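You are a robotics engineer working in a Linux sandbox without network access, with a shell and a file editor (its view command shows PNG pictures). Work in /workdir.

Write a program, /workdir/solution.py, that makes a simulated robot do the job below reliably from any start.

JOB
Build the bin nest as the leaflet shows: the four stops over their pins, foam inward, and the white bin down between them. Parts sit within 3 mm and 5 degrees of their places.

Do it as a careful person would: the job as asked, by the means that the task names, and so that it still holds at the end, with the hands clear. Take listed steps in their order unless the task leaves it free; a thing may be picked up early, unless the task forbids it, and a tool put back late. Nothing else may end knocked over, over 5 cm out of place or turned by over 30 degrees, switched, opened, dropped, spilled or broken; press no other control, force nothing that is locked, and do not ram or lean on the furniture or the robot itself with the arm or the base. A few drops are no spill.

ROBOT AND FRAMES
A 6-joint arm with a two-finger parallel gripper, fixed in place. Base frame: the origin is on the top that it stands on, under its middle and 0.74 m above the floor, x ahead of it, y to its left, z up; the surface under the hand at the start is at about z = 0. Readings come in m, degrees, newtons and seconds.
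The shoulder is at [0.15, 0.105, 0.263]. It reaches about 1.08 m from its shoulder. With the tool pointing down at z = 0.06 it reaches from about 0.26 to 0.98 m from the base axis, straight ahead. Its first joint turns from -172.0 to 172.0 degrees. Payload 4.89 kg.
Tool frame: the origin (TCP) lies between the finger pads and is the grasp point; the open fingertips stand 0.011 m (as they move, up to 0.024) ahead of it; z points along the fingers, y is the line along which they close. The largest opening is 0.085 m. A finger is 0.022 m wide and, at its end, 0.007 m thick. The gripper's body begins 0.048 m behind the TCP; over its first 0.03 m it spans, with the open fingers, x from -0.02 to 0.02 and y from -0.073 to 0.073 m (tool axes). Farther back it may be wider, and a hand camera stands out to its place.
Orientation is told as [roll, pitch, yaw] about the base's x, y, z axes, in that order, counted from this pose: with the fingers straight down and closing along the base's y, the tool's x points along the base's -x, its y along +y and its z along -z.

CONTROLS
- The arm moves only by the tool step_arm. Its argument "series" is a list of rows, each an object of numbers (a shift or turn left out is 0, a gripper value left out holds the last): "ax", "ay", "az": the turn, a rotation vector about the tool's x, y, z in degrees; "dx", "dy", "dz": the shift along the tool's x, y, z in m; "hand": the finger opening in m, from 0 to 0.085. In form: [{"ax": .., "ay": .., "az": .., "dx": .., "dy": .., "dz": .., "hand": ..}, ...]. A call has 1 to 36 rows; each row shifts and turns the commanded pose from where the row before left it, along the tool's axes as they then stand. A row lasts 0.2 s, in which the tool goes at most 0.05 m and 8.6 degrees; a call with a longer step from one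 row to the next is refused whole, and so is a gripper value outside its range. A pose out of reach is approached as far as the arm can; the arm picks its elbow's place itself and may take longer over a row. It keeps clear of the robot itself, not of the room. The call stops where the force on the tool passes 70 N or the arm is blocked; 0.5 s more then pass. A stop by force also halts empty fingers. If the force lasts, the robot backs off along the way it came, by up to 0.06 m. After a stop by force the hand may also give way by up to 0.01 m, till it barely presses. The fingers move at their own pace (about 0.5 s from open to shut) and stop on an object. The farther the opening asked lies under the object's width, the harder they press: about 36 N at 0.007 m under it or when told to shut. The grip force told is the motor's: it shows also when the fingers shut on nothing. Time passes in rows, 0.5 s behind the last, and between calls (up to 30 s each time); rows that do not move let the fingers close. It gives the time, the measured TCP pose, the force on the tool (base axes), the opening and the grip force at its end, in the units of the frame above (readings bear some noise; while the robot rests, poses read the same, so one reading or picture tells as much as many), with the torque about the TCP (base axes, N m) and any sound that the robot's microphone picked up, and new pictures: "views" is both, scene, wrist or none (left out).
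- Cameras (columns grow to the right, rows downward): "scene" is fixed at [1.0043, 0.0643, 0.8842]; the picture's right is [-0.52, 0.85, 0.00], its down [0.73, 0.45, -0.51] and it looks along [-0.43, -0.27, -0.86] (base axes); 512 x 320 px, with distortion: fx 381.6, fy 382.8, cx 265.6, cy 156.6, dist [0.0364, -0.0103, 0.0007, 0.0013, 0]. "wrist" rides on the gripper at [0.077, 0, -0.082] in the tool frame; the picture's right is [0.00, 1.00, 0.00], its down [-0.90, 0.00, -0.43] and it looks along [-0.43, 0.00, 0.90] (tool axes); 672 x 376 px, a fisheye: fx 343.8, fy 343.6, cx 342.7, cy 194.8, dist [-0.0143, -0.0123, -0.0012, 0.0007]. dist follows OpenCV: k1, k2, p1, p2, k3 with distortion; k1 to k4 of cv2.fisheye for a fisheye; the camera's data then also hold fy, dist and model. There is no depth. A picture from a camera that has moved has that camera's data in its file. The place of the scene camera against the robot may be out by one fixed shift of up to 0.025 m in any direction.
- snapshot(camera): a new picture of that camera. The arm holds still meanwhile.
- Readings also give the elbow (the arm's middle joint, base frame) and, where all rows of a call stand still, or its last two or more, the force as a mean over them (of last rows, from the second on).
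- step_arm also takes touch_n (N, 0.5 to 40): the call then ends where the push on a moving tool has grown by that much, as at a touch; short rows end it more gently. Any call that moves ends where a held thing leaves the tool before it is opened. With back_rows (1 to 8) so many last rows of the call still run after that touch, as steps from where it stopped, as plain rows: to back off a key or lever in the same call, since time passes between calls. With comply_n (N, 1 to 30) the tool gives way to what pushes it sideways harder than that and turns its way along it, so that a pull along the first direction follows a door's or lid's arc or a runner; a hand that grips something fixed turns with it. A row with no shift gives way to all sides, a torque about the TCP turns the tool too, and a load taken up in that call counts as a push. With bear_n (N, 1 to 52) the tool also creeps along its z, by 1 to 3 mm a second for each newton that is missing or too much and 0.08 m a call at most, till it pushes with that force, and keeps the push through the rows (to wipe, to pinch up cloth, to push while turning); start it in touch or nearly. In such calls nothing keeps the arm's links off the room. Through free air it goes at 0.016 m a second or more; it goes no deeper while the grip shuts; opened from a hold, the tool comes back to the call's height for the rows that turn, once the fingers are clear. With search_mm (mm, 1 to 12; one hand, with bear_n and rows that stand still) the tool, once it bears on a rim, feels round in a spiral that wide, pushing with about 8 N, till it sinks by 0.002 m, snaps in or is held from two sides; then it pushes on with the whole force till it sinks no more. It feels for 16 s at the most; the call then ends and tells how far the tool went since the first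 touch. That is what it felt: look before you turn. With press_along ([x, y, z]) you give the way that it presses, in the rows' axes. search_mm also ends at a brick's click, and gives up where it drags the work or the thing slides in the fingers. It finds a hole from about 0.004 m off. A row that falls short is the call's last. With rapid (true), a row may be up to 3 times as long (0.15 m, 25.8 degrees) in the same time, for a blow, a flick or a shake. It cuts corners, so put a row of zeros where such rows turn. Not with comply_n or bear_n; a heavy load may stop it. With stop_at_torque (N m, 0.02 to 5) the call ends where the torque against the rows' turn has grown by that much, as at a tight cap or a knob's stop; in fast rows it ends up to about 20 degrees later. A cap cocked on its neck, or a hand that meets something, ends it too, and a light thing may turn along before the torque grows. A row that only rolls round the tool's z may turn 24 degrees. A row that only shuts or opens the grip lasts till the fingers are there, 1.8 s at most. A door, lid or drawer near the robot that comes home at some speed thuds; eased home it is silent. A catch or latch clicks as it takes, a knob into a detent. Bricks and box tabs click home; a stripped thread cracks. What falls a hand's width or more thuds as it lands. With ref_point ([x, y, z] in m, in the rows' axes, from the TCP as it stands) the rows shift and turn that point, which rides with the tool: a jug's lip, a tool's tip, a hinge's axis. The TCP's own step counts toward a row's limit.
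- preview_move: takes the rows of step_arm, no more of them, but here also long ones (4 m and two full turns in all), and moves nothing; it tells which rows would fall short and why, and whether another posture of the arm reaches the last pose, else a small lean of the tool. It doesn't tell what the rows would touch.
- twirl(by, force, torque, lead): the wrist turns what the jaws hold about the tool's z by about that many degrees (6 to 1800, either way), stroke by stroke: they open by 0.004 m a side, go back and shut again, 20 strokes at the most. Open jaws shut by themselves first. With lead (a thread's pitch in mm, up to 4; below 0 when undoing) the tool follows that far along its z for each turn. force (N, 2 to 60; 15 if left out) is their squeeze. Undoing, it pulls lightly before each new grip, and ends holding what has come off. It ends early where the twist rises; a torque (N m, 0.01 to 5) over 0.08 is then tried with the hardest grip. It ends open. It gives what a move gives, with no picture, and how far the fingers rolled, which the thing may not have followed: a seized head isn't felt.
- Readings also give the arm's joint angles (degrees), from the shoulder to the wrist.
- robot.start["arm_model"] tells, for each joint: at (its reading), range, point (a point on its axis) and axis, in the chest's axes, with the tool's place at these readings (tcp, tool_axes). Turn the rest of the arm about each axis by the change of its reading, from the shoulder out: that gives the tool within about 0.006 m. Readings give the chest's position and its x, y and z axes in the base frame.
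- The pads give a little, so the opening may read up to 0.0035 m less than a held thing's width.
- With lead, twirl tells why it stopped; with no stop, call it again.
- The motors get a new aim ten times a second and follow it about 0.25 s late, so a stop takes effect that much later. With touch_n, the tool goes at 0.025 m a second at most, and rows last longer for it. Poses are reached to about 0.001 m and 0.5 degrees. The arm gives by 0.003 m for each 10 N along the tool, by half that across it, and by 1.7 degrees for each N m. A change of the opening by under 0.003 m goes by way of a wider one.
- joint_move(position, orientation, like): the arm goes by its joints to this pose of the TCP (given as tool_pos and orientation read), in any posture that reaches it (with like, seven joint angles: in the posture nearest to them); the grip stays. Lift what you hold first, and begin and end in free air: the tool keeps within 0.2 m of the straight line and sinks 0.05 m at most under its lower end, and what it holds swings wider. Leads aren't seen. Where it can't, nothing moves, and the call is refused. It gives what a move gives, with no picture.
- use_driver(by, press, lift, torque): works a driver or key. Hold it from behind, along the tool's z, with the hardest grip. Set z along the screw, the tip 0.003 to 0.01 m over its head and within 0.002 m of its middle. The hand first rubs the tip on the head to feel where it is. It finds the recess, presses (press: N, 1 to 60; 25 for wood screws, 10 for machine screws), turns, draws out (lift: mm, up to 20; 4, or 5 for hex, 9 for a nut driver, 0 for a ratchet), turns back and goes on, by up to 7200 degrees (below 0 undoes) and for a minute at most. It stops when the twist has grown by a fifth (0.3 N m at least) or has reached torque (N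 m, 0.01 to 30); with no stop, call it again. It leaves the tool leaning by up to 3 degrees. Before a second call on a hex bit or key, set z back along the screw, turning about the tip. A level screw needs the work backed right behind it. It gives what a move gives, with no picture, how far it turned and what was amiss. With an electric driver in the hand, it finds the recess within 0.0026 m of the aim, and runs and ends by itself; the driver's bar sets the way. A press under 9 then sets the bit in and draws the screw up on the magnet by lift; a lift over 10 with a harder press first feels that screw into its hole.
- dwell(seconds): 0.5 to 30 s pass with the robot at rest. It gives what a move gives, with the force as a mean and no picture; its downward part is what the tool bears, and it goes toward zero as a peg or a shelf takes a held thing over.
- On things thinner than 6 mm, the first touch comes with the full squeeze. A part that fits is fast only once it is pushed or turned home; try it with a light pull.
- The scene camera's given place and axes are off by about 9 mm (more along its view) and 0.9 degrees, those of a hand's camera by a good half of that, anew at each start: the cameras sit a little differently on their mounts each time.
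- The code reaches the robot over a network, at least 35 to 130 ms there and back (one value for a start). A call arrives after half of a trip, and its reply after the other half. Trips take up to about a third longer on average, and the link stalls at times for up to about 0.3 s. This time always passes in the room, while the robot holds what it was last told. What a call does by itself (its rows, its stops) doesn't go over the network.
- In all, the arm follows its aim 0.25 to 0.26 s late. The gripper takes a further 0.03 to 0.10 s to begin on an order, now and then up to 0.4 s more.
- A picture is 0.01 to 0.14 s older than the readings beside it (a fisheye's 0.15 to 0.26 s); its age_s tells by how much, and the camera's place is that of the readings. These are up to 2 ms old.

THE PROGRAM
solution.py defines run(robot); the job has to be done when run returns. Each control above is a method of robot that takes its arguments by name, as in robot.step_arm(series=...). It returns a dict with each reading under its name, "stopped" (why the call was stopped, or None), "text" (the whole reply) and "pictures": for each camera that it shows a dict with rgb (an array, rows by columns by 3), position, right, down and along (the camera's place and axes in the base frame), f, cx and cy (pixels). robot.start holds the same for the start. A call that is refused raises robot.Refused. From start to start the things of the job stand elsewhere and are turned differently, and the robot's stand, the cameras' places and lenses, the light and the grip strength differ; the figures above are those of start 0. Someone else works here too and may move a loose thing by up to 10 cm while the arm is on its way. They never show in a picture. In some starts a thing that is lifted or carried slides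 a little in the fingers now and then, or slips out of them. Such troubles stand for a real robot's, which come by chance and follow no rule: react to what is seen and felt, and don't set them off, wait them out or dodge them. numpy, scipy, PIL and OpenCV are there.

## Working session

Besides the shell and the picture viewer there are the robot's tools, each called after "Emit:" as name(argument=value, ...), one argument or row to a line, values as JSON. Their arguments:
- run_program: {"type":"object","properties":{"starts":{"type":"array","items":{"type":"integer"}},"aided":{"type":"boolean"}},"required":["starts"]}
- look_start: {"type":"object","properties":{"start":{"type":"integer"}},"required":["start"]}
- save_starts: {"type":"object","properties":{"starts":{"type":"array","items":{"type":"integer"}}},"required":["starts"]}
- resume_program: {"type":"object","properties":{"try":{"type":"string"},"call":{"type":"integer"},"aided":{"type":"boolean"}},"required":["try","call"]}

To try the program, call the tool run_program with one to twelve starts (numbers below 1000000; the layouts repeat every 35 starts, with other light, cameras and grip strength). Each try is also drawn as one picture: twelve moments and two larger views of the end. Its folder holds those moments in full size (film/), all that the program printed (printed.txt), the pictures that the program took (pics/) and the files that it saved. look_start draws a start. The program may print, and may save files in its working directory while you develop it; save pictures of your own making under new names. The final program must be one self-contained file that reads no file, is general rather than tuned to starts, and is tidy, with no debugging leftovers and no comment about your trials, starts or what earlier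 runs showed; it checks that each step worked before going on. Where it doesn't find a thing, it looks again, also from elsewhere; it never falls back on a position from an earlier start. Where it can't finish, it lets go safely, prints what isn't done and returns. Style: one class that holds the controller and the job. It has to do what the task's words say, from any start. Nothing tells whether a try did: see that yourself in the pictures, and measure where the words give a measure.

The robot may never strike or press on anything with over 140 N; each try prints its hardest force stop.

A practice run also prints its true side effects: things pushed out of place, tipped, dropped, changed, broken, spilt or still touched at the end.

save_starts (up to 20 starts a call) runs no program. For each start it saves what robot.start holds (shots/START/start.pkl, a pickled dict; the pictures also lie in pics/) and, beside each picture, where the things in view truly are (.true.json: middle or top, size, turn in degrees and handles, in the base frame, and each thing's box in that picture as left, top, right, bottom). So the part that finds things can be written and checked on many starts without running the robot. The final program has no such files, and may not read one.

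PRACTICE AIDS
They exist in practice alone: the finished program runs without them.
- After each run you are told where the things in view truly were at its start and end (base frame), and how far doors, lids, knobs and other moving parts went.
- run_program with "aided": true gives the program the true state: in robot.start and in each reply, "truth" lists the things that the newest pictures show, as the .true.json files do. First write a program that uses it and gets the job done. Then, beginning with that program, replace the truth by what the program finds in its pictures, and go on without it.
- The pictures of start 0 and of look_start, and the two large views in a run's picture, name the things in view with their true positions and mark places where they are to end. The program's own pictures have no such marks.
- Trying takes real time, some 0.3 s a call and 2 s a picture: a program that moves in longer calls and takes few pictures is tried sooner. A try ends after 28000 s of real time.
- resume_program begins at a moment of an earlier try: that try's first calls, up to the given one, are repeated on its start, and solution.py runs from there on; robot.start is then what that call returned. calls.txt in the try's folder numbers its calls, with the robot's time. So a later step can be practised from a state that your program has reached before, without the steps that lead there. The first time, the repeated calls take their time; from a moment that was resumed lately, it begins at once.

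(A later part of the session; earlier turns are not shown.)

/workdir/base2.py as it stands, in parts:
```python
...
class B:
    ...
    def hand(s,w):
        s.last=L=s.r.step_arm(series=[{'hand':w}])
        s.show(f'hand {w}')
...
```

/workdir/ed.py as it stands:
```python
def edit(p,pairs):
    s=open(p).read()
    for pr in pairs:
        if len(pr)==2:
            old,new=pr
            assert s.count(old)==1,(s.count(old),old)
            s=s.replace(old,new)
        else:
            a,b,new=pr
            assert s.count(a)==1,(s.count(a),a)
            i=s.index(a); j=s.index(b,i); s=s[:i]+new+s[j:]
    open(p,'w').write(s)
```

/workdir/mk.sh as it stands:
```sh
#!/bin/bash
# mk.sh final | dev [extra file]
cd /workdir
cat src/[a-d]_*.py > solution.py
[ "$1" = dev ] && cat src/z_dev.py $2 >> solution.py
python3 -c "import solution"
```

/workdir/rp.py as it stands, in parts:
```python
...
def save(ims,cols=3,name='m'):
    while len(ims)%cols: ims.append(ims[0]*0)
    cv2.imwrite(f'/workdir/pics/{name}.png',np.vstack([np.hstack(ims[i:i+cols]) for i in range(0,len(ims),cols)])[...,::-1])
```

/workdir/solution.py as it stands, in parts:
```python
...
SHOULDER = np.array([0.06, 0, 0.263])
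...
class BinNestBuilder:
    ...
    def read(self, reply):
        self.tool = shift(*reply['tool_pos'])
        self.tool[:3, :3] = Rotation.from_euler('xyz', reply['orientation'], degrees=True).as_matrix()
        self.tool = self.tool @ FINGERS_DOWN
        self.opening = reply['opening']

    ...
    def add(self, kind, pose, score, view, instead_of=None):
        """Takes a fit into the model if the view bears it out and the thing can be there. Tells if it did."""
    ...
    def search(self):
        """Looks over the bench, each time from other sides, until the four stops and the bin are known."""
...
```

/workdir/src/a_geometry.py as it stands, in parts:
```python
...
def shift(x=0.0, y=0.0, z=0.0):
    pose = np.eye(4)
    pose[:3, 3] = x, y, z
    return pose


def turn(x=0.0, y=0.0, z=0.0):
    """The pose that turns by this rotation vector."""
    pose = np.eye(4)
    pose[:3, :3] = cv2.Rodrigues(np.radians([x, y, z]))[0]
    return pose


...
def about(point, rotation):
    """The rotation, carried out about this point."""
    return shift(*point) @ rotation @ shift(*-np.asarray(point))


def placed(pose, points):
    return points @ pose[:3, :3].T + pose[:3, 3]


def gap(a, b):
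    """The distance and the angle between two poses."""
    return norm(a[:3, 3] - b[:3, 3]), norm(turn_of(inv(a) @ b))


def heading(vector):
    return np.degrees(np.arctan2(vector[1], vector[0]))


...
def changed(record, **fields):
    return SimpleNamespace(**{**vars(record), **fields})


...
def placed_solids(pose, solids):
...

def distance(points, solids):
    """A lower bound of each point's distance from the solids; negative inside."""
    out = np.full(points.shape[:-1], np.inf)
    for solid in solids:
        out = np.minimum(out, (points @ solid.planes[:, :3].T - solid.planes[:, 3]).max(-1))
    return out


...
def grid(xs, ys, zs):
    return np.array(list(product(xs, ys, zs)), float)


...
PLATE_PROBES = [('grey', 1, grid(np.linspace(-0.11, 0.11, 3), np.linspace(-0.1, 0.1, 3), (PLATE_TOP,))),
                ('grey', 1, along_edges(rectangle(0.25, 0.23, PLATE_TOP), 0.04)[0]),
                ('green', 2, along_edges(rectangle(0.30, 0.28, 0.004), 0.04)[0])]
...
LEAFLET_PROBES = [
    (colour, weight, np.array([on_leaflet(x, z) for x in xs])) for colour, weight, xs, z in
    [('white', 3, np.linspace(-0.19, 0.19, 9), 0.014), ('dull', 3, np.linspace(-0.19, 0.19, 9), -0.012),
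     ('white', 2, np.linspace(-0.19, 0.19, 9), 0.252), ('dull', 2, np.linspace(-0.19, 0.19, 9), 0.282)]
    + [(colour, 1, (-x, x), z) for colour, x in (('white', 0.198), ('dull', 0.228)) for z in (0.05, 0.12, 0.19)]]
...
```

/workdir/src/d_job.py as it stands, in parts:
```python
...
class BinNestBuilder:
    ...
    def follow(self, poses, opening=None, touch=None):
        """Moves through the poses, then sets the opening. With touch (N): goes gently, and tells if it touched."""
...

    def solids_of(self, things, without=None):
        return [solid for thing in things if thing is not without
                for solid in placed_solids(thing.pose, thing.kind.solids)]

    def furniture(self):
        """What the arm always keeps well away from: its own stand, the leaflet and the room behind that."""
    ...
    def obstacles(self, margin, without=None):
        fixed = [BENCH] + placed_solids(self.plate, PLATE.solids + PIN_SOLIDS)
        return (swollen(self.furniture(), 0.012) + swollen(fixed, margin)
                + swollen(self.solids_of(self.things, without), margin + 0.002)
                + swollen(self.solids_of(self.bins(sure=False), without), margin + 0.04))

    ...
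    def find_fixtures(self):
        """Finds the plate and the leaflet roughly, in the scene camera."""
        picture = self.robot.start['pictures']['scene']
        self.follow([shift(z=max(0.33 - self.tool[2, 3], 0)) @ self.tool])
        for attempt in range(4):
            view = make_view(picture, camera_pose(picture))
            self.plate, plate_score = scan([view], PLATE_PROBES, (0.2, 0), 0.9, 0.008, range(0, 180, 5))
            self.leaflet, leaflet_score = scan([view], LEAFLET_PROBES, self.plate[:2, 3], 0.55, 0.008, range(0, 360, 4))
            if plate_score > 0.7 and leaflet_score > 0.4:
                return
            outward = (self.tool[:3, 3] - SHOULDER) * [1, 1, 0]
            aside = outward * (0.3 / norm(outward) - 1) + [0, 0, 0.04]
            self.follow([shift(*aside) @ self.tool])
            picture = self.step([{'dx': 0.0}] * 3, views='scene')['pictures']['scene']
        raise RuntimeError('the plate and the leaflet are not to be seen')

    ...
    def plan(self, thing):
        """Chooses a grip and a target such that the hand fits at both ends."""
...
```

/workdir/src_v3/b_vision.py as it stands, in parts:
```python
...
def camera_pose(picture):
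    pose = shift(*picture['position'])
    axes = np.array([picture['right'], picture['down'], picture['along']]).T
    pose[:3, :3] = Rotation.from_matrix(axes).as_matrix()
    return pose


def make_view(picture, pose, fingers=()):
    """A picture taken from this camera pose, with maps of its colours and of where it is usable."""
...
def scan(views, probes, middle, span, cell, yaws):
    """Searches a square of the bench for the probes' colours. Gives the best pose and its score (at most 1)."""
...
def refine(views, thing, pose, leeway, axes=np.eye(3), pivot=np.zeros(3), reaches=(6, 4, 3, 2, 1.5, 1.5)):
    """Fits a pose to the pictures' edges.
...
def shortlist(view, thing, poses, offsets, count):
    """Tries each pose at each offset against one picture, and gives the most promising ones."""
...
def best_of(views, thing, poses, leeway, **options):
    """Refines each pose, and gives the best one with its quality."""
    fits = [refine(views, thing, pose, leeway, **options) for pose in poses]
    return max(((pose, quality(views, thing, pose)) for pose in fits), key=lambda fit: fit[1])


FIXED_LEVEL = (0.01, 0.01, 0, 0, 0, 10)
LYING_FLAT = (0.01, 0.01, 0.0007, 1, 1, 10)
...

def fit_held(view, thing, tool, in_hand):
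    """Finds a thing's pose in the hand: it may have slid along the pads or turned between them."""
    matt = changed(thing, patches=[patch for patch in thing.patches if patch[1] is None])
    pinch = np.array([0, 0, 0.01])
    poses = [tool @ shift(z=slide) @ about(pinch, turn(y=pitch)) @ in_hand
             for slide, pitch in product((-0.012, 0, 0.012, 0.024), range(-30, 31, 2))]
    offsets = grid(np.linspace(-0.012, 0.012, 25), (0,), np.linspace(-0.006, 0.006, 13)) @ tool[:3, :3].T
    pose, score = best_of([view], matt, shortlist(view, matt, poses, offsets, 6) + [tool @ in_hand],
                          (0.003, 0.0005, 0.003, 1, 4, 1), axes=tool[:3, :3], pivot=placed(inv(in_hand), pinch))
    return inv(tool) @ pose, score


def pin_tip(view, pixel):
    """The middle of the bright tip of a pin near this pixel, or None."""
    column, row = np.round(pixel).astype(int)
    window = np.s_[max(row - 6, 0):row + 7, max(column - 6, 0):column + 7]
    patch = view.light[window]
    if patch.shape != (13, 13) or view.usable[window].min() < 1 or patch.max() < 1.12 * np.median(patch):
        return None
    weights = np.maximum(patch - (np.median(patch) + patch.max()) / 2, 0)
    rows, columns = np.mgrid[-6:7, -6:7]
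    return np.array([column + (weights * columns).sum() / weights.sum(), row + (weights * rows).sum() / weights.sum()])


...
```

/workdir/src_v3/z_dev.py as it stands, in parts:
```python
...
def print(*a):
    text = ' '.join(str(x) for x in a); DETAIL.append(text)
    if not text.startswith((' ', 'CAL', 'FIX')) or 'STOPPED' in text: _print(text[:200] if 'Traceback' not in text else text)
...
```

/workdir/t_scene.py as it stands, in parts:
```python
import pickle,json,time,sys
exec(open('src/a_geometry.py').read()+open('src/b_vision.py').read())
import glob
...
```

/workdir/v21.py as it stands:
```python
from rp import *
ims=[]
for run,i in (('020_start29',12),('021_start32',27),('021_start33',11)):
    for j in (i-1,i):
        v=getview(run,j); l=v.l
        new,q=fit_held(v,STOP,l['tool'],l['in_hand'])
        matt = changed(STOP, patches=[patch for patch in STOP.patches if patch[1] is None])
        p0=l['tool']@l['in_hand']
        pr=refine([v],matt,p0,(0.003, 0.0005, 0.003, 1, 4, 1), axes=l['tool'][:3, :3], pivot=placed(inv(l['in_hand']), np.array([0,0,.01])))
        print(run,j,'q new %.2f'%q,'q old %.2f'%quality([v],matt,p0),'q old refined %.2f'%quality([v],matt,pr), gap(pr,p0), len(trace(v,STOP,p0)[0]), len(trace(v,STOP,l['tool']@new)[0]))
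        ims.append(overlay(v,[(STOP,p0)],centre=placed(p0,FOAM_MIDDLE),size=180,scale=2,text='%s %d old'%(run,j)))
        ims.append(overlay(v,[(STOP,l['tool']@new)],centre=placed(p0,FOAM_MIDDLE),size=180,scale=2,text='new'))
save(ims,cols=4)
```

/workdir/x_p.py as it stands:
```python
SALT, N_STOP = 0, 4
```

```bash
cd /workdir && cat > v23.py <<'EOF'
import pickle,numpy as np
R=pickle.load(open('held.pkl','rb'))
print('real slips: old pose refined is off, another is right')
for run,i,k,res in R:
    j=res[:,0].argmax()
    if res[0,2]>res[j,2]+1.0 and res[j,0]>.42: print(run,i,k,'stay',res[0].round(2)[:4].tolist(),'best',res[j].round(2).tolist(), 'margin %.2f %.2f'%(res[j,0]-res[0,0],res[:,1].max()-res[0,1]))
print('stay is right, best is off')
for run,i,k,res in R:
    j=res[:,0].argmax()
    if (res[j,2]>res[0,2]+1.0 or res[j,3]>res[0,3]+4) and res[j,0]>.42: print(run,i,k,'stay',res[0].round(2)[:4].tolist(),'best',res[j].round(2).tolist(), 'margin %.2f %.2f'%(res[j,0]-res[0,0],res[:,1].max()-res[0,1]))
EOF
python3 v23.py
```

```text
real slips: old pose refined is off, another is right
011_start1 9 stop stay [0.01, 0.01, 23.72, 0.62] best [0.76, 0.75, 0.56, 0.39, 0.02, 0.8] margin 0.75 0.75
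011_start1 10 stop stay [0.01, 0.0, 23.02, 0.79] best [0.71, 0.71, 0.87, 0.29, 0.02, 0.87] margin 0.70 0.71
011_start1 11 stop stay [0.01, 0.01, 27.89, 1.88] best [0.72, 0.71, 1.11, 0.11, 0.02, 1.58] margin 0.71 0.71
011_start1 12 stop stay [0.01, 0.01, 26.07, 2.85] best [0.72, 0.73, 0.85, 0.41, 0.02, 2.21] margin 0.71 0.72
011_start1 13 stop stay [0.01, 0.01, 27.34, 1.76] best [0.72, 0.74, 0.27, 0.26, 0.02, 2.07] margin 0.71 0.73
011_start1 14 stop stay [0.01, 0.01, 27.15, 3.51] best [0.71, 0.73, 0.72, 1.23, 0.02, 2.17] margin 0.70 0.72
011_start3 16 stop stay [0.04, 0.04, 10.63, 0.78] best [0.69, 0.71, 1.09, 1.45, 0.01, 2.57] margin 0.65 0.67
011_start3 20 stop stay [0.23, 0.23, 5.9, 0.67] best [0.71, 0.72, 0.77, 0.7, 0.0, 1.51] margin 0.47 0.49
011_start4 10 stop stay [0.22, 0.22, 6.8, 1.3] best [0.71, 0.72, 0.24, 0.68, 0.01, 0.26] margin 0.49 0.50
011_start4 23 stop stay [0.22, 0.21, 5.38, 0.66] best [0.71, 0.73, 0.15, 0.61, 0.0, 1.61] margin 0.49 0.52
011_start5 21 stop stay [0.22, 0.22, 5.35, 1.66] best [0.72, 0.71, 0.68, 1.5, 0.0, 1.42] margin 0.50 0.49
011_start5 28 stop stay [0.05, 0.05, 15.81, 1.67] best [0.74, 0.73, 0.49, 0.71, 0.02, 1.01] margin 0.68 0.68
012_start10 12 stop stay [0.22, 0.22, 6.79, 0.68] best [0.71, 0.73, 0.68, 0.75, 0.01, 1.48] margin 0.49 0.50
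012_start10 25 bin stay [0.4, 0.41, 5.44, 0.0] best [0.72, 0.73, 0.86, 0.37, 0.01, 0.62] margin 0.32 0.32
012_start12 23 stop stay [0.21, 0.21, 6.2, 1.22] best [0.68, 0.69, 1.13, 0.43, 0.01, 1.66] margin 0.46 0.47
014_start18 30 stop stay [0.25, 0.24, 8.09, 0.67] best [0.73, 0.74, 0.81, 1.13, 0.01, 1.97] margin 0.48 0.49
014_start19 15 stop stay [0.01, 0.01, 20.65, 1.47] best [0.68, 0.69, 1.1, 0.68, 0.02, 0.24] margin 0.67 0.67
018_start18 9 stop stay [0.46, 0.45, 2.81, 1.04] best [0.63, 0.64, 0.98, 0.48, 0.0, 1.3] margin 0.17 0.19
018_start19 25 stop stay [0.01, 0.01, 17.55, 0.43] best [0.77, 0.76, 1.52, 0.4, 0.02, 1.21] margin 0.76 0.75
018_start19 33 stop stay [0.1, 0.1, 10.35, 0.98] best [0.78, 0.77, 0.91, 0.55, 0.01, 1.73] margin 0.67 0.68
018_start20 15 stop stay [0.21, 0.21, 4.63, 1.25] best [0.73, 0.73, 0.13, 0.43, 0.0, 0.52] margin 0.52 0.52
019_start24 20 stop stay [0.21, 0.21, 7.17, 0.65] best [0.69, 0.69, 0.83, 0.81, 0.01, 1.06] margin 0.48 0.48
019_start24 58 bin stay [0.16, 0.16, 16.67, 1.63] best [0.72, 0.73, 1.16, 0.63, 0.02, 0.47] margin 0.56 0.57
019_start24 59 bin stay [0.32, 0.32, 2.67, 1.93] best [0.64, 0.65, 0.57, 0.5, 0.0, 1.7] margin 0.33 0.33
019_start25 72 stop stay [0.06, 0.06, 12.91, 1.15] best [0.72, 0.72, 1.04, 1.9, 0.01, 0.22] margin 0.66 0.66
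019_start26 10 stop stay [0.09, 0.08, 13.12, 0.66] best [0.67, 0.67, 1.2, 0.32, 0.01, 0.94] margin 0.58 0.59
019_start26 29 stop stay [0.62, 0.54, 3.85, 7.45] best [0.71, 0.69, 0.63, 0.84, 0.01, 8.58] margin 0.09 0.15
020_start25 52 stop stay [0.01, 0.01, 18.94, 0.61] best [0.68, 0.67, 1.43, 0.74, 0.02, 2.33] margin 0.67 0.66
020_start25 75 stop stay [0.2, 0.21, 4.69, 0.8] best [0.72, 0.73, 0.44, 1.04, 0.0, 0.98] margin 0.51 0.52
020_start28 41 stop stay [0.55, 0.53, 2.74, 6.13] best [0.66, 0.69, 0.57, 1.01, 0.01, 8.75] margin 0.11 0.16
020_start29 55 stop stay [0.02, 0.02, 23.95, 1.06] best [0.68, 0.71, 0.52, 0.63, 0.03, 2.72] margin 0.66 0.68
020_start31 18 stop stay [0.66, 0.62, 8.31, 23.41] best [0.77, 0.78, 0.51, 0.5, 0.01, 24.33] margin 0.11 0.16
021_start31 16 stop stay [0.08, 0.08, 15.59, 2.13] best [0.72, 0.71, 0.59, 1.47, 0.02, 2.07] margin 0.64 0.63
021_start31 36 stop stay [0.21, 0.21, 7.92, 15.66] best [0.51, 0.51, 1.14, 1.42, 0.01, 19.07] margin 0.30 0.30
021_start32 29 stop stay [0.59, 0.56, 7.11, 26.26] best [0.75, 0.72, 1.04, 0.51, 0.01, 25.46] margin 0.16 0.16
021_start33 13 stop stay [0.5, 0.4, 7.09, 22.67] best [0.73, 0.7, 0.83, 0.39, 0.01, 23.21] margin 0.23 0.31
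021_start34 25 stop stay [0.54, 0.47, 7.16, 10.51] best [0.7, 0.69, 1.22, 0.84, 0.01, 13.04] margin 0.16 0.22
stay is right, best is off
014_start21 11 stop stay [0.6, 0.63, 0.69, 0.27] best [0.66, 0.64, 2.72, 2.15, 0.0, 2.37] margin 0.06 0.01
019_start22 28 stop stay [0.68, 0.69, 1.31, 2.17] best [0.76, 0.71, 5.04, 8.75, 0.0, 9.35] margin 0.08 0.04
019_start22 37 stop stay [0.6, 0.63, 0.96, 3.13] best [0.67, 0.63, 4.84, 5.29, 0.0, 9.13] margin 0.07 0.03
019_start22 38 stop stay [0.53, 0.5, 7.03, 7.12] best [0.63, 0.49, 9.63, 10.78, 0.01, 0.57] margin 0.10 0.11
019_start25 91 stop stay [0.49, 0.48, 1.37, 0.29] best [0.59, 0.58, 2.47, 1.46, 0.0, 0.79] margin 0.10 0.11
019_start25 107 stop stay [0.58, 0.57, 0.99, 1.1] best [0.59, 0.58, 2.11, 2.29, 0.0, 3.15] margin 0.01 0.01
019_start25 131 stop stay [0.44, 0.44, 0.54, 1.13] best [0.6, 0.6, 1.81, 2.04, 0.0, 2.25] margin 0.16 0.16
019_start26 28 stop stay [0.45, 0.45, 1.93, 0.18] best [0.6, 0.5, 2.53, 7.64, 0.01, 7.79] margin 0.15 0.05
020_start28 20 stop stay [0.6, 0.6, 1.15, 0.23] best [0.6, 0.6, 2.64, 1.52, 0.0, 2.57] margin 0.00 0.00
020_start28 40 stop stay [0.47, 0.49, 0.53, 0.07] best [0.58, 0.53, 3.09, 7.84, 0.0, 7.57] margin 0.11 0.04
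020_start29 11 stop stay [0.67, 0.66, 0.96, 0.23] best [0.7, 0.68, 8.33, 22.56, 0.0, 22.67] margin 0.03 0.02
020_start29 12 stop stay [0.67, 0.66, 0.66, 0.63] best [0.69, 0.67, 7.84, 22.09, 0.01, 23.26] margin 0.02 0.01
020_start29 29 stop stay [0.22, 0.2, 2.09, 2.38] best [0.54, 0.35, 7.29, 1.43, 0.01, 15.83] margin 0.33 0.16
020_start30 50 stop stay [0.59, 0.54, 1.28, 3.62] best [0.68, 0.67, 5.15, 11.35, 0.0, 10.11] margin 0.09 0.13
020_start30 61 stop stay [0.56, 0.56, 0.57, 4.76] best [0.68, 0.61, 1.61, 7.37, 0.0, 5.95] margin 0.12 0.06
020_start31 17 stop stay [0.64, 0.64, 0.59, 0.77] best [0.68, 0.61, 9.03, 24.32, 0.01, 24.02] margin 0.04 0.04
021_start32 27 stop stay [0.65, 0.65, 0.84, 0.3] best [0.73, 0.66, 8.92, 26.19, 0.01, 26.95] margin 0.08 0.01
021_start33 11 stop stay [0.54, 0.54, 0.92, 0.43] best [0.62, 0.55, 5.98, 23.58, 0.01, 24.48] margin 0.08 0.07
021_start33 17 stop stay [0.54, 0.53, 0.78, 0.37] best [0.62, 0.55, 7.07, 20.98, 0.01, 21.88] margin 0.08 0.07
021_start34 24 stop stay [0.41, 0.4, 0.5, 0.2] best [0.52, 0.45, 7.46, 12.32, 0.01, 12.32] margin 0.11 0.05
```

```bash
cd /workdir && python3 - <<'EOF'
from ed import edit
edit('src/b_vision.py',[
("def fit_held(","def pin_tip(",'''def fit_held(view, thing, tool, in_hand):
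    """Finds a thing's pose in the hand. It may have slid along the pads; a turn between them needs clear signs."""
    matt = changed(thing, patches=[patch for patch in thing.patches if patch[1] is None])
    pinch = np.array([0, 0, 0.01])
    poses = [tool @ shift(z=slide) @ about(pinch, turn(y=pitch)) @ in_hand
             for slide, pitch in product((-0.012, 0, 0.012, 0.024), range(-30, 31, 2))]
    offsets = grid(np.linspace(-0.012, 0.012, 25), (0,), np.linspace(-0.006, 0.006, 13)) @ tool[:3, :3].T
    kept, moved = (best_of([view], matt, guesses, IN_HAND, axes=tool[:3, :3], pivot=placed(inv(in_hand), pinch))
                   for guesses in ([tool @ in_hand], shortlist(view, matt, poses, offsets, 6)))
    margin = 0.13 if gap(kept[0], moved[0])[1] > 4 else 0
    pose, score = moved if moved[1] > kept[1] + margin else kept
    return inv(tool) @ pose, score


'''),
("""FIXED_LEVEL = (0.01""","""# Leeways for refine.
IN_HAND = (0.003, 0.0005, 0.003, 1, 4, 1)
FIXED_LEVEL = (0.01"""),
])
EOF
python3 v21.py; echo "SALT, N_STOP, N_BIN = 3, 2, 1" > x_p.py; cat x_drop.py; ./mk.sh dev "x_drop.py x_p.py"
```

```text
020_start29 11 q new 0.67 q old 0.33 q old refined 0.67 (np.float64(0.0006340897679097341), np.float64(0.8737669079182647)) 111 112
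020_start29 12 q new 0.67 q old 0.50 q old refined 0.67 (np.float64(0.00033049475882517546), np.float64(1.0377412027562078)) 111 113
021_start32 26 q new 0.70 q old 0.34 q old refined 0.69 (np.float64(0.000788782318285453), np.float64(0.8793134390519924)) 111 109
021_start32 27 q new 0.65 q old 0.46 q old refined 0.65 (np.float64(0.00047435623762601603), np.float64(0.8708612672462116)) 108 108
021_start33 10 q new 0.65 q old 0.59 q old refined 0.65 (np.float64(0.00014064463070049925), np.float64(0.9234776136892743)) 109 109
021_start33 11 q new 0.54 q old 0.44 q old refined 0.54 (np.float64(0.001037962850954506), np.float64(0.6950732759118524)) 110 107
def prelude(b, P_STOP=0.6, P_BIN=1.0):
    rng = np.random.default_rng(int(b.robot.start['pictures']['scene']['rgb'].sum()) + SALT)
    orig = b.set_down
    left = {'stop': N_STOP, 'bin': N_BIN}
    def set_down(target, entry):
        k = b.held.kind
        if not entry or not left[k.name] or rng.random() > (P_STOP if k is STOP else P_BIN):
            return orig(target, entry)
        left[k.name] -= 1
        for _ in range(500):
            if k is STOP:
                seat = SEATS[rng.integers(4)]
                xy = [placed(seat, np.array([0.01, 0, 0]))[:2] + rng.normal(0, 0.012, 2), rng.uniform(-0.16, 0.16, 2)][rng.integers(2)]
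                rot = [turn(y=rng.uniform(-85, 85)), turn(x=rng.uniform(-60, 60)), turn(y=rng.uniform(-10, 10))][rng.choice(3, p=[.55, .2, .25])]
                pose = b.plate @ shift(*xy) @ turn(z=rng.uniform(0, 360)) @ rot
                low = 0.05
            else:
                r = rng.choice([0.012, 0.03, 0.06, 0.1, 0.15]); a = rng.uniform(0, 2 * np.pi)
                pose = b.plate @ shift(r * np.cos(a), r * np.sin(a)) @ turn(z=rng.choice([0, 180]) + rng.normal(0, 200 * r))
                low = 0.052
            pose = shift(z=low - placed(pose, k.hull)[:, 2].min()) @ pose
            goal = pose @ inv(b.in_hand)
            if b.is_free(goal, b.grip_width + 0.02, b.obstacles(0.004, b.held)) and distance(placed(pose, k.hull), b.furniture()).min() > 0.03: break
        b.travel(goal)
        thing, b.held = b.held, None
        b.step([{'hand': b.grip_width + 0.02}] + [{'dx': 0.0}] * 4)
        b.lose(thing)
        raise RuntimeError('TEST DROP %s at call %d %s' % (k.name, b.calls, _p(inv(b.plate) @ pose)))
    b.set_down = set_down
```

```bash
cd /workdir && cat > x_plate.py <<'EOF'
def prelude(b):
    rng = np.random.default_rng(int(b.robot.start['pictures']['scene']['rgb'].sum()))
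    orig = b.grasp
    n = [0]; when = rng.integers(2, 6)
    def grasp(thing, plan):
        orig(thing, plan)
        n[0] += 1
        if n[0] == when:
            a = rng.uniform(0, 2 * np.pi); r = rng.uniform(0.02, 0.06)
            move = about(b.plate[:3, 3], shift(r * np.cos(a), r * np.sin(a)) @ turn(z=rng.uniform(-10, 10)))
            b.plate = move @ b.plate; plan.target = move @ plan.target
            for t in b.things:
                if t.seated: t.pose = move @ t.pose
            print('TEST belief of plate moved', r, 'at grasp', when)
    b.grasp = grasp
EOF
./mk.sh dev x_plate.py
```

```text
(no output)
```

Emit:
run_program(
  starts=[0,7,13],
  aided=true,
)

```text
start 0: the program ran to its end; ended at 353 s after 157 calls; force stops 0; side effects: none; picture: runs/022_start0/film.png
truly, at the start (base frame, m): padded stop middle [0.714, -0.107, 0.017], turned -150.0 degrees; padded stop middle [0.869, -0.235, 0.017], turned -101.0 degrees; padded stop middle [0.758, -0.251, 0.017], turned 44.0 degrees; padded stop middle [0.342, -0.147, 0.017], turned 64.0 degrees; empty parts bin middle [0.241, -0.38, 0.033], turned -149.0 degrees; nest plate middle [0.55, -0.29, 0.012], turned 180.0 degrees; leaflet middle [0.594, -0.626, 0.133], turned 178.0 degrees
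truly, at the end (base frame, m): padded stop middle [0.457, -0.29, 0.029], turned 180.0 degrees; padded stop middle [0.55, -0.38, 0.029], turned -90.0 degrees; padded stop middle [0.643, -0.29, 0.029], turned 0.0 degrees; padded stop middle [0.55, -0.2, 0.029], turned 90.0 degrees; empty parts bin middle [0.55, -0.29, 0.045], turned 0.0 degrees; nest plate middle [0.55, -0.29, 0.012], turned -180.0 degrees; leaflet middle [0.594, -0.626, 0.133], turned 178.0 degrees
Setback: the stop is not where it was.
TEST belief of plate moved 0.030814714563708896 at grasp 2
Setback: the plate is not where it was.
The bin nest is built.
END calls 157 pics 40 t=353 cpu 64

start 7: the program ran to its end; ended at 328 s after 148 calls; force stops 0; side effects: none; picture: runs/022_start7/film.png
truly, at the start (base frame, m): padded stop middle [0.774, -0.115, 0.017], turned 105.0 degrees; padded stop middle [0.734, -0.295, 0.017], turned -90.0 degrees; padded stop middle [0.787, -0.384, 0.017], turned 52.0 degrees; padded stop middle [0.36, -0.145, 0.017], turned -41.0 degrees; empty parts bin middle [0.237, -0.342, 0.033], turned 159.0 degrees
truly, at the end (base frame, m): padded stop middle [0.457, -0.29, 0.029], turned -180.0 degrees; padded stop middle [0.55, -0.38, 0.029], turned -90.0 degrees; padded stop middle [0.643, -0.29, 0.029], turned 0.0 degrees; padded stop middle [0.55, -0.2, 0.029], turned 90.0 degrees; empty parts bin middle [0.55, -0.29, 0.045], turned 180.0 degrees; nest plate middle [0.55, -0.29, 0.012], turned -180.0 degrees; leaflet middle [0.629, -0.597, 0.133], turned 176.0 degrees
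TEST belief of plate moved 0.03455957768162919 at grasp 2
Setback: the plate is not where it was.
The bin nest is built.
END calls 148 pics 38 t=328 cpu 59

start 13: the program ran to its end; ended at 361 s after 180 calls; force stops 0; side effects: none; picture: runs/022_start13/film.png
truly, at the start (base frame, m): padded stop middle [0.65, -0.099, 0.017], turned -144.0 degrees; padded stop middle [0.926, -0.225, 0.017], turned -77.0 degrees; padded stop middle [0.822, -0.305, 0.017], turned -179.0 degrees; padded stop middle [0.358, -0.151, 0.017], turned 7.0 degrees; empty parts bin middle [0.311, -0.338, 0.033], turned -164.0 degrees
truly, at the end (base frame, m): padded stop middle [0.457, -0.29, 0.029], turned -180.0 degrees; padded stop middle [0.55, -0.379, 0.029], turned -90.0 degrees; padded stop middle [0.643, -0.29, 0.029], turned 0.0 degrees; padded stop middle [0.55, -0.2, 0.029], turned 90.0 degrees; empty parts bin middle [0.549, -0.289, 0.045], turned -180.0 degrees; nest plate middle [0.55, -0.29, 0.012], turned -180.0 degrees; leaflet middle [0.648, -0.606, 0.133], turned -178.0 degrees
Setback: the stop is not where it was.
TEST belief of plate moved 0.023456684590610583 at grasp 2
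Setback: the plate is not where it was.
The bin nest is built.
END calls 180 pics 40 t=361 cpu 61
```

```bash
cd /workdir && ./mk.sh final && python3 - <<'EOF'
import ast,re,collections
src=open('solution.py').read(); tree=ast.parse(src)
names=collections.Counter()
for n in ast.walk(tree):
    if isinstance(n,ast.Name) and isinstance(n.ctx,ast.Load): names[n.id]+=1
    if isinstance(n,ast.Attribute) and isinstance(n.ctx,ast.Load): names[n.attr]+=1
defs=set()
for n in ast.walk(tree):
    if isinstance(n,ast.FunctionDef): defs.add(n.name)
    if isinstance(n,ast.Name) and isinstance(n.ctx,ast.Store): defs.add(n.id)
    if isinstance(n,ast.Attribute) and isinstance(n.ctx,ast.Store): defs.add(n.attr)
    if isinstance(n,ast.arg): defs.add(n.arg)
    if isinstance(n,ast.alias): defs.add(n.asname or n.name)
print('unused',[d for d in defs if not names[d]])
for f in ast.walk(tree):
    if isinstance(f,ast.FunctionDef):
        loads={n.id for n in ast.walk(f) if isinstance(n,ast.Name) and isinstance(n.ctx,ast.Load)}
        st={n.id for n in ast.walk(f) if isinstance(n,ast.Name) and isinstance(n.ctx,ast.Store)}|{a.arg for a in f.args.args}
        u=st-loads-{'_'}
        if u: print(f.name,u)
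print([ (i+1,len(l)) for i,l in enumerate(src.split('\n')) if len(l)>120], len(src.split('\n')))
print([l for l in src.split('\n') if re.search(r'\b(start|run|trial|test|debug)',l) and ('#' in l or '"""' in l)])
EOF
python3 -m pyflakes solution.py 2>&1 | head; python3 -m pycodestyle --max-line-length=120 solution.py 2>&1 | head
```

```text
unused ['__init__', 'run', '_']
solids_of {'self'}
find_fixtures {'attempt'}
[] 1363
['    """Poses from start (left out) to goal, at most stride and swing apart."""', '    """Poses from start to goal by way of these corners, in which the last joint never passes its end stop."""']
python3.13: No module named pyflakes
python3.13: No module named pycodestyle
```

```bash
cd /workdir && python3 - <<'EOF'
from ed import edit
import re
edit('src/d_job.py',[
("""    def solids_of(self, things, without=None):
        return [solid for thing in things if thing is not without
                for solid in placed_solids(thing.pose, thing.kind.solids)]

""",""),
("""            outward = (self.tool[:3, 3] - SHOULDER) * [1, 1, 0]
            aside = outward * (0.3 / norm(outward) - 1) + [0, 0, 0.04]
            self.follow([shift(*aside) @ self.tool])
""","""            outward = self.tool[:2, 3] - SHOULDER[:2]
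            drawn_in = shift(*outward * (0.3 / norm(outward) - 1), 0.37 + 0.04 * attempt - self.tool[2, 3])
            self.follow([drawn_in @ self.tool])
"""),
('''        """Finds the plate and the leaflet roughly, in the scene camera."""''',
 '''        """Finds the plate and the leaflet roughly in the scene camera, if need be with the arm out of its view."""'''),
])
s=open('src/d_job.py').read().replace('self.solids_of(','solids_of('); open('src/d_job.py','w').write(s)
edit('src/a_geometry.py',[
("""def distance(points, solids):""","""def solids_of(things, without=None):
    return [solid for thing in things if thing is not without for solid in placed_solids(thing.pose, thing.kind.solids)]


def distance(points, solids):""")])
EOF
./mk.sh final; awk 'length>120' solution.py; ls shots | sort -n | tr '\n' ' '; ls v*.py | tr '\n' ' '
```

```text
0 1 2 3 4 5 6 7 8 9 10 11 12 13 14 15 16 17 18 19 20 21 22 23 24 25 26 27 28 29 30 31 32 33 34 v1.py v10.py v11.py v12.py v13.py v14.py v15.py v2.py v20.py v21.py v22.py v23.py v3.py v4.py v5.py v6.py v7.py v8.py v9.py vis0.py 
```

Emit:
save_starts(
  starts=[500,501,502,503,504,505,506,507,508,509,510,511,512,513,514,515,516,517,518,519],
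)

```text
shots/500: start.pkl, pics/000_scene.true.json, pics/000_wrist.true.json
shots/501: start.pkl, pics/000_scene.true.json, pics/000_wrist.true.json
shots/502: start.pkl, pics/000_scene.true.json, pics/000_wrist.true.json
shots/503: start.pkl, pics/000_scene.true.json, pics/000_wrist.true.json
shots/504: start.pkl, pics/000_scene.true.json, pics/000_wrist.true.json
shots/505: start.pkl, pics/000_scene.true.json, pics/000_wrist.true.json
shots/506: start.pkl, pics/000_scene.true.json, pics/000_wrist.true.json
shots/507: start.pkl, pics/000_scene.true.json, pics/000_wrist.true.json
shots/508: start.pkl, pics/000_scene.true.json, pics/000_wrist.true.json
shots/509: start.pkl, pics/000_scene.true.json, pics/000_wrist.true.json
shots/510: start.pkl, pics/000_scene.true.json, pics/000_wrist.true.json
shots/511: start.pkl, pics/000_scene.true.json, pics/000_wrist.true.json
shots/512: start.pkl, pics/000_scene.true.json, pics/000_wrist.true.json
shots/513: start.pkl, pics/000_scene.true.json, pics/000_wrist.true.json
shots/514: start.pkl, pics/000_scene.true.json, pics/000_wrist.true.json
shots/515: start.pkl, pics/000_scene.true.json, pics/000_wrist.true.json
shots/516: start.pkl, pics/000_scene.true.json, pics/000_wrist.true.json
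shots/517: start.pkl, pics/000_scene.true.json, pics/000_wrist.true.json
shots/518: start.pkl, pics/000_scene.true.json, pics/000_wrist.true.json
shots/519: start.pkl, pics/000_scene.true.json, pics/000_wrist.true.json
```

Emit:
save_starts(
  starts=[520,521,522,523,524,525,526,527,528,529,530,531,532,533,534,535,536,537,538,539],
)

```text
shots/520: start.pkl, pics/000_scene.true.json, pics/000_wrist.true.json
shots/521: start.pkl, pics/000_scene.true.json, pics/000_wrist.true.json
shots/522: start.pkl, pics/000_scene.true.json, pics/000_wrist.true.json
shots/523: start.pkl, pics/000_scene.true.json, pics/000_wrist.true.json
shots/524: start.pkl, pics/000_scene.true.json, pics/000_wrist.true.json
shots/525: start.pkl, pics/000_scene.true.json, pics/000_wrist.true.json
shots/526: start.pkl, pics/000_scene.true.json, pics/000_wrist.true.json
shots/527: start.pkl, pics/000_scene.true.json, pics/000_wrist.true.json
shots/528: start.pkl, pics/000_scene.true.json, pics/000_wrist.true.json
shots/529: start.pkl, pics/000_scene.true.json, pics/000_wrist.true.json
shots/530: start.pkl, pics/000_scene.true.json, pics/000_wrist.true.json
shots/531: start.pkl, pics/000_scene.true.json, pics/000_wrist.true.json
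shots/532: start.pkl, pics/000_scene.true.json, pics/000_wrist.true.json
shots/533: start.pkl, pics/000_scene.true.json, pics/000_wrist.true.json
shots/534: start.pkl, pics/000_scene.true.json, pics/000_wrist.true.json
shots/535: start.pkl, pics/000_scene.true.json, pics/000_wrist.true.json
shots/536: start.pkl, pics/000_scene.true.json, pics/000_wrist.true.json
shots/537: start.pkl, pics/000_scene.true.json, pics/000_wrist.true.json
shots/538: start.pkl, pics/000_scene.true.json, pics/000_wrist.true.json
shots/539: start.pkl, pics/000_scene.true.json, pics/000_wrist.true.json
```

```bash
cd /workdir && cat > v24.py <<'EOF'
from rp import *
import multiprocessing as mp
def job(s):
    st=pickle.load(open(f'shots/{s}/start.pkl','rb')); pic=st['pictures']['scene']
    tr=json.load(open(f'shots/{s}/pics/000_scene.true.json')); tr=tr if isinstance(tr,list) else tr.get('things',tr)
    view=make_view(pic,camera_pose(pic))
    p,ps=scan([view], PLATE_PROBES, (0.2, 0), 0.9, 0.008, range(0, 180, 5))
    l,ls=scan([view], LEAFLET_PROBES, p[:2, 3], 0.55, 0.008, range(0, 360, 4))
    tp=[t for t in tr if 'plate' in t['name']]; tl=[t for t in tr if 'leaflet' in t['name']]
    ep=norm(p[:2,3]-tp[0]['centre'][:2])*1000 if tp else -1
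    el=norm(l[:2,3]-tl[0]['centre'][:2])*1000 if tl else -1
    ey=(heading(l[:3,0])-tl[0]['yaw']+180)%360-180 if tl else 0
    return '%d (%d) plate %.2f err %.0f | leaflet %.2f err %.0f yaw %.0f | light %.0f'%(s,s%35,ps,ep,ls,el,ey,view.light.mean())
if __name__=='__main__':
    with mp.Pool(2) as p: print('\n'.join(p.map(job,range(500,540))))
EOF
OMP_NUM_THREADS=1 python3 v24.py
```

```text
500 (10) plate 0.98 err 6 | leaflet 0.69 err 3 yaw 1 | light 91
501 (11) plate 0.93 err 15 | leaflet 0.79 err 13 yaw 0 | light 117
502 (12) plate 0.96 err -1 | leaflet 0.76 err -1 yaw 0 | light 88
503 (13) plate 0.97 err 23 | leaflet 0.77 err 18 yaw -2 | light 100
504 (14) plate 0.94 err 42 | leaflet 0.67 err 49 yaw -2 | light 102
505 (15) plate 0.94 err -1 | leaflet 0.81 err 34 yaw -1 | light 97
506 (16) plate 0.97 err 21 | leaflet 0.84 err 24 yaw 1 | light 99
507 (17) plate 0.89 err 46 | leaflet 0.81 err -1 yaw 0 | light 94
508 (18) plate 0.95 err 23 | leaflet 0.84 err -1 yaw 0 | light 84
509 (19) plate 0.96 err 3 | leaflet 0.77 err -1 yaw 0 | light 93
510 (20) plate 0.90 err 31 | leaflet 0.80 err 38 yaw 1 | light 90
511 (21) plate 0.87 err -1 | leaflet 0.81 err -1 yaw 0 | light 105
512 (22) plate 0.97 err 14 | leaflet 0.81 err -1 yaw 0 | light 87
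513 (23) plate 0.95 err 6 | leaflet 0.84 err -1 yaw 0 | light 112
514 (24) plate 0.85 err 40 | leaflet 0.66 err 64 yaw -3 | light 111
515 (25) plate 0.97 err 17 | leaflet 0.82 err 26 yaw -1 | light 98
516 (26) plate 0.96 err 6 | leaflet 0.75 err -1 yaw 0 | light 100
517 (27) plate 0.89 err 28 | leaflet 0.75 err 38 yaw -4 | light 95
518 (28) plate 0.94 err -1 | leaflet 0.72 err -1 yaw 0 | light 97
519 (29) plate 0.97 err 23 | leaflet 0.64 err 20 yaw -1 | light 94
520 (30) plate 0.91 err 60 | leaflet 0.73 err 54 yaw 1 | light 118
521 (31) plate 0.94 err 8 | leaflet 0.74 err 8 yaw -3 | light 113
522 (32) plate 0.82 err 24 | leaflet 0.84 err 20 yaw 1 | light 96
523 (33) plate 0.97 err 3 | leaflet 0.81 err -1 yaw 0 | light 113
524 (34) plate 0.98 err 33 | leaflet 0.74 err 26 yaw -3 | light 85
525 (0) plate 0.97 err -1 | leaflet 0.81 err -1 yaw 0 | light 121
526 (1) plate 0.98 err 31 | leaflet 0.74 err 28 yaw -1 | light 108
527 (2) plate 0.96 err 13 | leaflet 0.77 err -1 yaw 0 | light 106
528 (3) plate 0.96 err -1 | leaflet 0.83 err -1 yaw 0 | light 87
529 (4) plate 0.97 err -1 | leaflet 0.80 err -1 yaw 0 | light 87
530 (5) plate 0.97 err 29 | leaflet 0.55 err -1 yaw 0 | light 117
531 (6) plate 0.93 err -1 | leaflet 0.77 err -1 yaw 0 | light 88
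532 (7) plate 0.96 err -1 | leaflet 0.84 err -1 yaw 0 | light 104
533 (8) plate 0.95 err 38 | leaflet 0.77 err 34 yaw -0 | light 67
534 (9) plate 0.88 err 40 | leaflet 0.82 err 57 yaw -5 | light 103
535 (10) plate 0.97 err 24 | leaflet 0.74 err 17 yaw 1 | light 88
536 (11) plate 0.96 err 14 | leaflet 0.87 err 9 yaw 0 | light 90
537 (12) plate 0.95 err -1 | leaflet 0.80 err -1 yaw 0 | light 122
538 (13) plate 0.96 err 31 | leaflet 0.82 err -1 yaw 0 | light 109
539 (14) plate 0.19 err -1 | leaflet 0.25 err 318 yaw 98 | light 85
```

```bash
cd /workdir && cat > v25.py <<'EOF'
from rp import *
st=pickle.load(open(f'shots/539/start.pkl','rb')); pic=st['pictures']['scene']
v=make_view(pic,camera_pose(pic))
g=lambda m:np.repeat((m*255).astype(np.uint8)[...,None],3,2)
w=st['pictures']['wrist']; vw=make_view(w,camera_pose(w))
rs=lambda a:cv2.resize(a,(512,320))
save([np.asarray(pic['rgb']),g(v.maps['green']),g(v.maps['grey']),rs(np.asarray(w['rgb'])),rs(g(vw.maps['green'])),g(v.maps['white'])])
for s in list(range(35))+list(range(500,540)):
    st=pickle.load(open(f'shots/{s}/start.pkl','rb'))
    out=[]
    for c in ('scene','wrist'):
        soft=cv2.GaussianBlur(np.asarray(st['pictures'][c]['rgb'],np.float32),(0,0),1.06)
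        gr=(soft[..., 1] - (soft[..., 0] + soft[..., 2]) / 2) / (soft.sum(2) + 30)
        out.append(np.percentile(gr,[10,30,50,90,97]).round(3))
    print(s,*out)
EOF
python3 v25.py
```

```text
0 [-0.008  0.001  0.039  0.06   0.062] [-0.006 -0.002  0.007  0.058  0.061]
1 [-0.005  0.001  0.012  0.065  0.067] [-0.001  0.003  0.006  0.063  0.066]
2 [0.002 0.006 0.011 0.068 0.071] [-0.007 -0.003  0.011  0.055  0.058]
3 [-0.006 -0.002  0.003  0.061  0.063] [0.005 0.01  0.016 0.069 0.072]
4 [0.    0.007 0.011 0.072 0.075] [0.002 0.007 0.042 0.063 0.066]
5 [0.003 0.01  0.026 0.07  0.073] [0.004 0.008 0.011 0.068 0.071]
6 [-0.009 -0.004  0.001  0.057  0.06 ] [-0.019 -0.012 -0.001  0.049  0.052]
7 [-0.008 -0.003  0.001  0.059  0.062] [-0.001  0.005  0.044  0.063  0.066]
8 [-0.002  0.004  0.01   0.066  0.068] [0.001 0.005 0.015 0.063 0.066]
9 [-0.001  0.004  0.008  0.07   0.073] [0.002 0.006 0.014 0.068 0.072]
10 [-0.001  0.005  0.014  0.066  0.069] [0.01  0.015 0.034 0.074 0.077]
11 [-0.004  0.002  0.01   0.062  0.065] [0.007 0.011 0.018 0.07  0.073]
12 [-0.007  0.001  0.013  0.06   0.063] [-0.015 -0.012 -0.004  0.057  0.061]
13 [-0.007  0.     0.045  0.059  0.062] [-0.011 -0.007 -0.001  0.058  0.062]
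14 [-0.005  0.002  0.009  0.061  0.063] [0.002 0.007 0.021 0.068 0.071]
15 [-0.006 -0.001  0.005  0.063  0.066] [-0.001  0.003  0.028  0.061  0.065]
16 [-0.     0.007  0.02   0.066  0.069] [-0.002  0.004  0.016  0.065  0.067]
17 [-0.003  0.003  0.009  0.066  0.069] [-0.003  0.004  0.016  0.064  0.066]
18 [-0.002  0.005  0.01   0.07   0.072] [0.004 0.008 0.041 0.071 0.073]
19 [-0.008 -0.003  0.002  0.062  0.065] [-0.016 -0.01  -0.004  0.054  0.058]
20 [0.003 0.01  0.016 0.073 0.076] [0.001 0.004 0.011 0.065 0.068]
21 [-0.007 -0.003  0.007  0.056  0.058] [-0.013 -0.01  -0.     0.057  0.061]
22 [-0.004  0.002  0.007  0.062  0.064] [-0.001  0.004  0.011  0.062  0.065]
23 [-0.006 -0.     0.008  0.061  0.063] [-0.008 -0.002  0.002  0.053  0.057]
24 [0.    0.006 0.011 0.068 0.071] [0.01  0.014 0.023 0.072 0.075]
25 [-0.005  0.002  0.009  0.066  0.069] [-0.     0.003  0.007  0.061  0.065]
26 [0.    0.007 0.017 0.07  0.072] [0.011 0.014 0.023 0.077 0.08 ]
27 [-0.004  0.002  0.007  0.066  0.068] [0.008 0.01  0.015 0.071 0.075]
28 [0.004 0.01  0.023 0.07  0.073] [-0.002  0.003  0.011  0.061  0.064]
29 [-0.007 -0.     0.008  0.059  0.061] [-0.016 -0.009 -0.001  0.052  0.056]
30 [-0.005  0.002  0.019  0.064  0.067] [-0.011 -0.001  0.007  0.062  0.066]
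31 [-0.006 -0.001  0.003  0.066  0.069] [-0.006  0.     0.046  0.058  0.061]
32 [-0.004  0.003  0.009  0.067  0.069] [0.001 0.008 0.054 0.066 0.069]
33 [-0.007  0.001  0.015  0.06   0.063] [-0.004  0.004  0.017  0.066  0.069]
34 [-0.     0.007  0.027  0.068  0.071] [-0.     0.008  0.019  0.074  0.077]
500 [0.003 0.008 0.045 0.067 0.07 ] [0.007 0.011 0.021 0.068 0.071]
501 [-0.015 -0.009 -0.004  0.053  0.055] [-0.011 -0.004  0.007  0.051  0.054]
502 [-0.001  0.007  0.017  0.069  0.072] [-0.005 -0.001  0.009  0.069  0.072]
503 [0.004 0.012 0.04  0.072 0.075] [-0.001  0.004  0.011  0.065  0.067]
504 [-0.003  0.004  0.017  0.065  0.068] [-0.002  0.003  0.014  0.063  0.065]
505 [-0.009 -0.005  0.001  0.059  0.061] [-0.001  0.003  0.011  0.062  0.064]
506 [-0.001  0.005  0.009  0.068  0.07 ] [0.004 0.01  0.049 0.068 0.071]
507 [-0.002  0.004  0.011  0.068  0.07 ] [0.003 0.011 0.048 0.07  0.072]
508 [-0.005  0.002  0.006  0.066  0.069] [0.003 0.014 0.058 0.069 0.071]
509 [-0.008 -0.004  0.002  0.056  0.059] [-0.006 -0.003  0.01   0.065  0.067]
510 [-0.008 -0.001  0.003  0.061  0.063] [-0.006 -0.001  0.04   0.054  0.057]
511 [-0.006 -0.002  0.003  0.063  0.065] [-0.02  -0.016 -0.008  0.046  0.049]
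512 [-0.003  0.001  0.007  0.061  0.064] [-0.01  -0.002  0.044  0.058  0.061]
513 [-0.004  0.001  0.006  0.065  0.067] [-0.008  0.003  0.011  0.061  0.065]
514 [0.001 0.008 0.022 0.069 0.072] [0.009 0.013 0.015 0.068 0.072]
515 [-0.005  0.002  0.009  0.063  0.065] [-0.004  0.005  0.008  0.067  0.07 ]
516 [-0.012 -0.006  0.002  0.057  0.06 ] [-0.01   0.031  0.043  0.05   0.052]
517 [-0.004  0.     0.005  0.066  0.069] [0.002 0.007 0.009 0.062 0.069]
518 [0.004 0.009 0.057 0.069 0.071] [-0.004 -0.002  0.002  0.059  0.062]
519 [0.003 0.008 0.014 0.069 0.071] [0.003 0.01  0.015 0.068 0.071]
520 [-0.009 -0.004  0.002  0.062  0.064] [-0.004 -0.     0.006  0.054  0.058]
521 [0.002 0.01  0.056 0.07  0.073] [0.003 0.007 0.044 0.063 0.066]
522 [-0.008 -0.001  0.004  0.06   0.062] [-0.003  0.002  0.016  0.062  0.064]
523 [-0.009 -0.003  0.002  0.059  0.061] [-0.013 -0.007  0.003  0.052  0.054]
524 [-0.009 -0.002  0.007  0.058  0.061] [-0.009 -0.005  0.007  0.058  0.061]
525 [-0.002  0.003  0.009  0.066  0.068] [0.006 0.011 0.049 0.067 0.071]
526 [-0.006 -0.002  0.004  0.063  0.065] [-0.004 -0.     0.002  0.057  0.06 ]
527 [0.    0.006 0.013 0.066 0.069] [-0.003  0.001  0.009  0.062  0.065]
528 [-0.004  0.003  0.014  0.064  0.067] [-0.007 -0.002  0.023  0.061  0.064]
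529 [0.003 0.01  0.023 0.073 0.075] [0.002 0.006 0.012 0.073 0.077]
530 [-0.004  0.003  0.045  0.061  0.065] [-0.007  0.003  0.017  0.061  0.064]
531 [-0.     0.006  0.017  0.068  0.07 ] [-0.008 -0.004  0.004  0.068  0.071]
532 [-0.013 -0.006 -0.001  0.056  0.058] [-0.004 -0.001  0.011  0.056  0.06 ]
533 [0.    0.007 0.018 0.068 0.07 ] [-0.003  0.005  0.013  0.063  0.067]
534 [-0.001  0.004  0.008  0.064  0.067] [-0.001  0.005  0.015  0.06   0.064]
535 [-0.     0.008  0.046  0.066  0.069] [-0.002  0.007  0.012  0.066  0.07 ]
536 [0.001 0.006 0.03  0.065 0.068] [0.004 0.007 0.015 0.066 0.069]
537 [-0.001  0.005  0.011  0.069  0.071] [-0.01  -0.006 -0.001  0.057  0.061]
538 [-0.006  0.     0.007  0.064  0.067] [-0.012 -0.007  0.003  0.057  0.06 ]
539 [-0.032 -0.027 -0.022  0.035  0.037] [0.005 0.01  0.018 0.066 0.069]
```

View /workdir/pics/m.png

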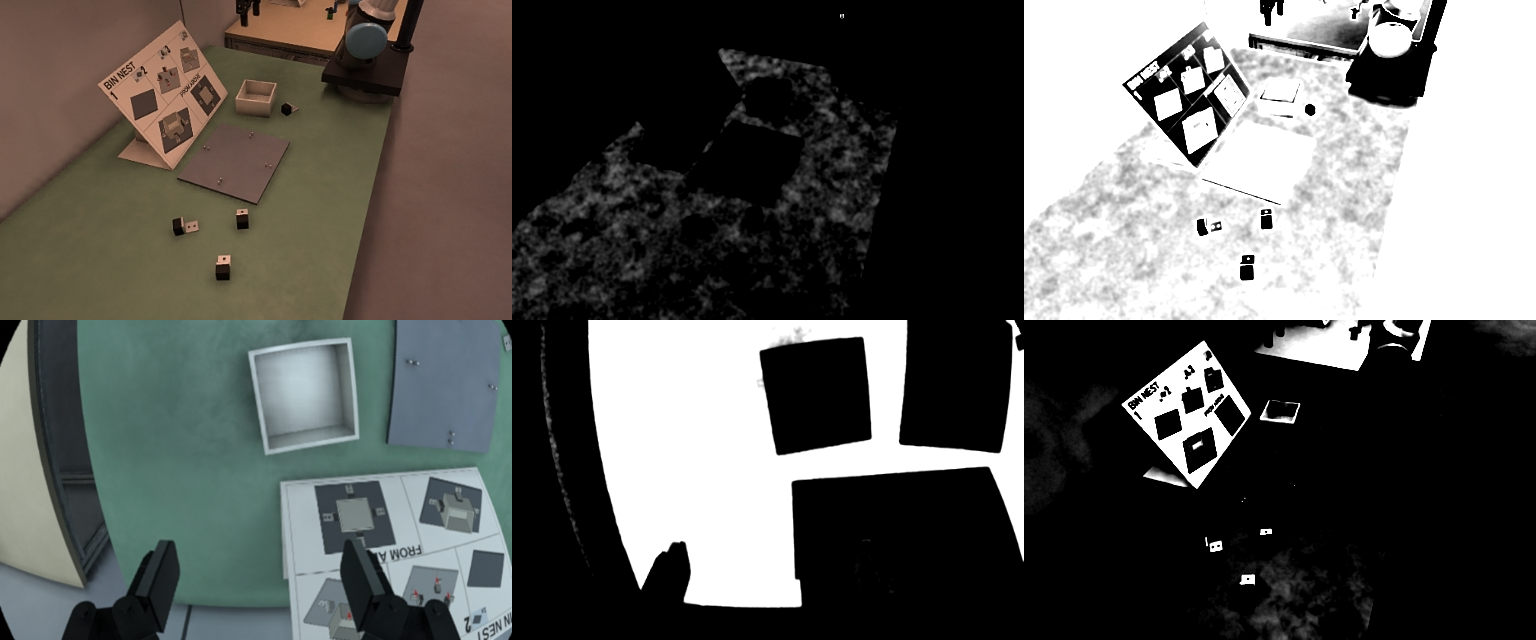

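Emit:
save_starts(
  starts=[540,541,542,543,544,545,546,547,548,549,550,551,552,553,554,555,556,557,558,559],
)

```text
shots/540: start.pkl, pics/000_scene.true.json, pics/000_wrist.true.json
shots/541: start.pkl, pics/000_scene.true.json, pics/000_wrist.true.json
shots/542: start.pkl, pics/000_scene.true.json, pics/000_wrist.true.json
shots/543: start.pkl, pics/000_scene.true.json, pics/000_wrist.true.json
shots/544: start.pkl, pics/000_scene.true.json, pics/000_wrist.true.json
shots/545: start.pkl, pics/000_scene.true.json, pics/000_wrist.true.json
shots/546: start.pkl, pics/000_scene.true.json, pics/000_wrist.true.json
shots/547: start.pkl, pics/000_scene.true.json, pics/000_wrist.true.json
shots/548: start.pkl, pics/000_scene.true.json, pics/000_wrist.true.json
shots/549: start.pkl, pics/000_scene.true.json, pics/000_wrist.true.json
shots/550: start.pkl, pics/000_scene.true.json, pics/000_wrist.true.json
shots/551: start.pkl, pics/000_scene.true.json, pics/000_wrist.true.json
shots/552: start.pkl, pics/000_scene.true.json, pics/000_wrist.true.json
shots/553: start.pkl, pics/000_scene.true.json, pics/000_wrist.true.json
shots/554: start.pkl, pics/000_scene.true.json, pics/000_wrist.true.json
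shots/555: start.pkl, pics/000_scene.true.json, pics/000_wrist.true.json
shots/556: start.pkl, pics/000_scene.true.json, pics/000_wrist.true.json
shots/557: start.pkl, pics/000_scene.true.json, pics/000_wrist.true.json
shots/558: start.pkl, pics/000_scene.true.json, pics/000_wrist.true.json
shots/559: start.pkl, pics/000_scene.true.json, pics/000_wrist.true.json
```

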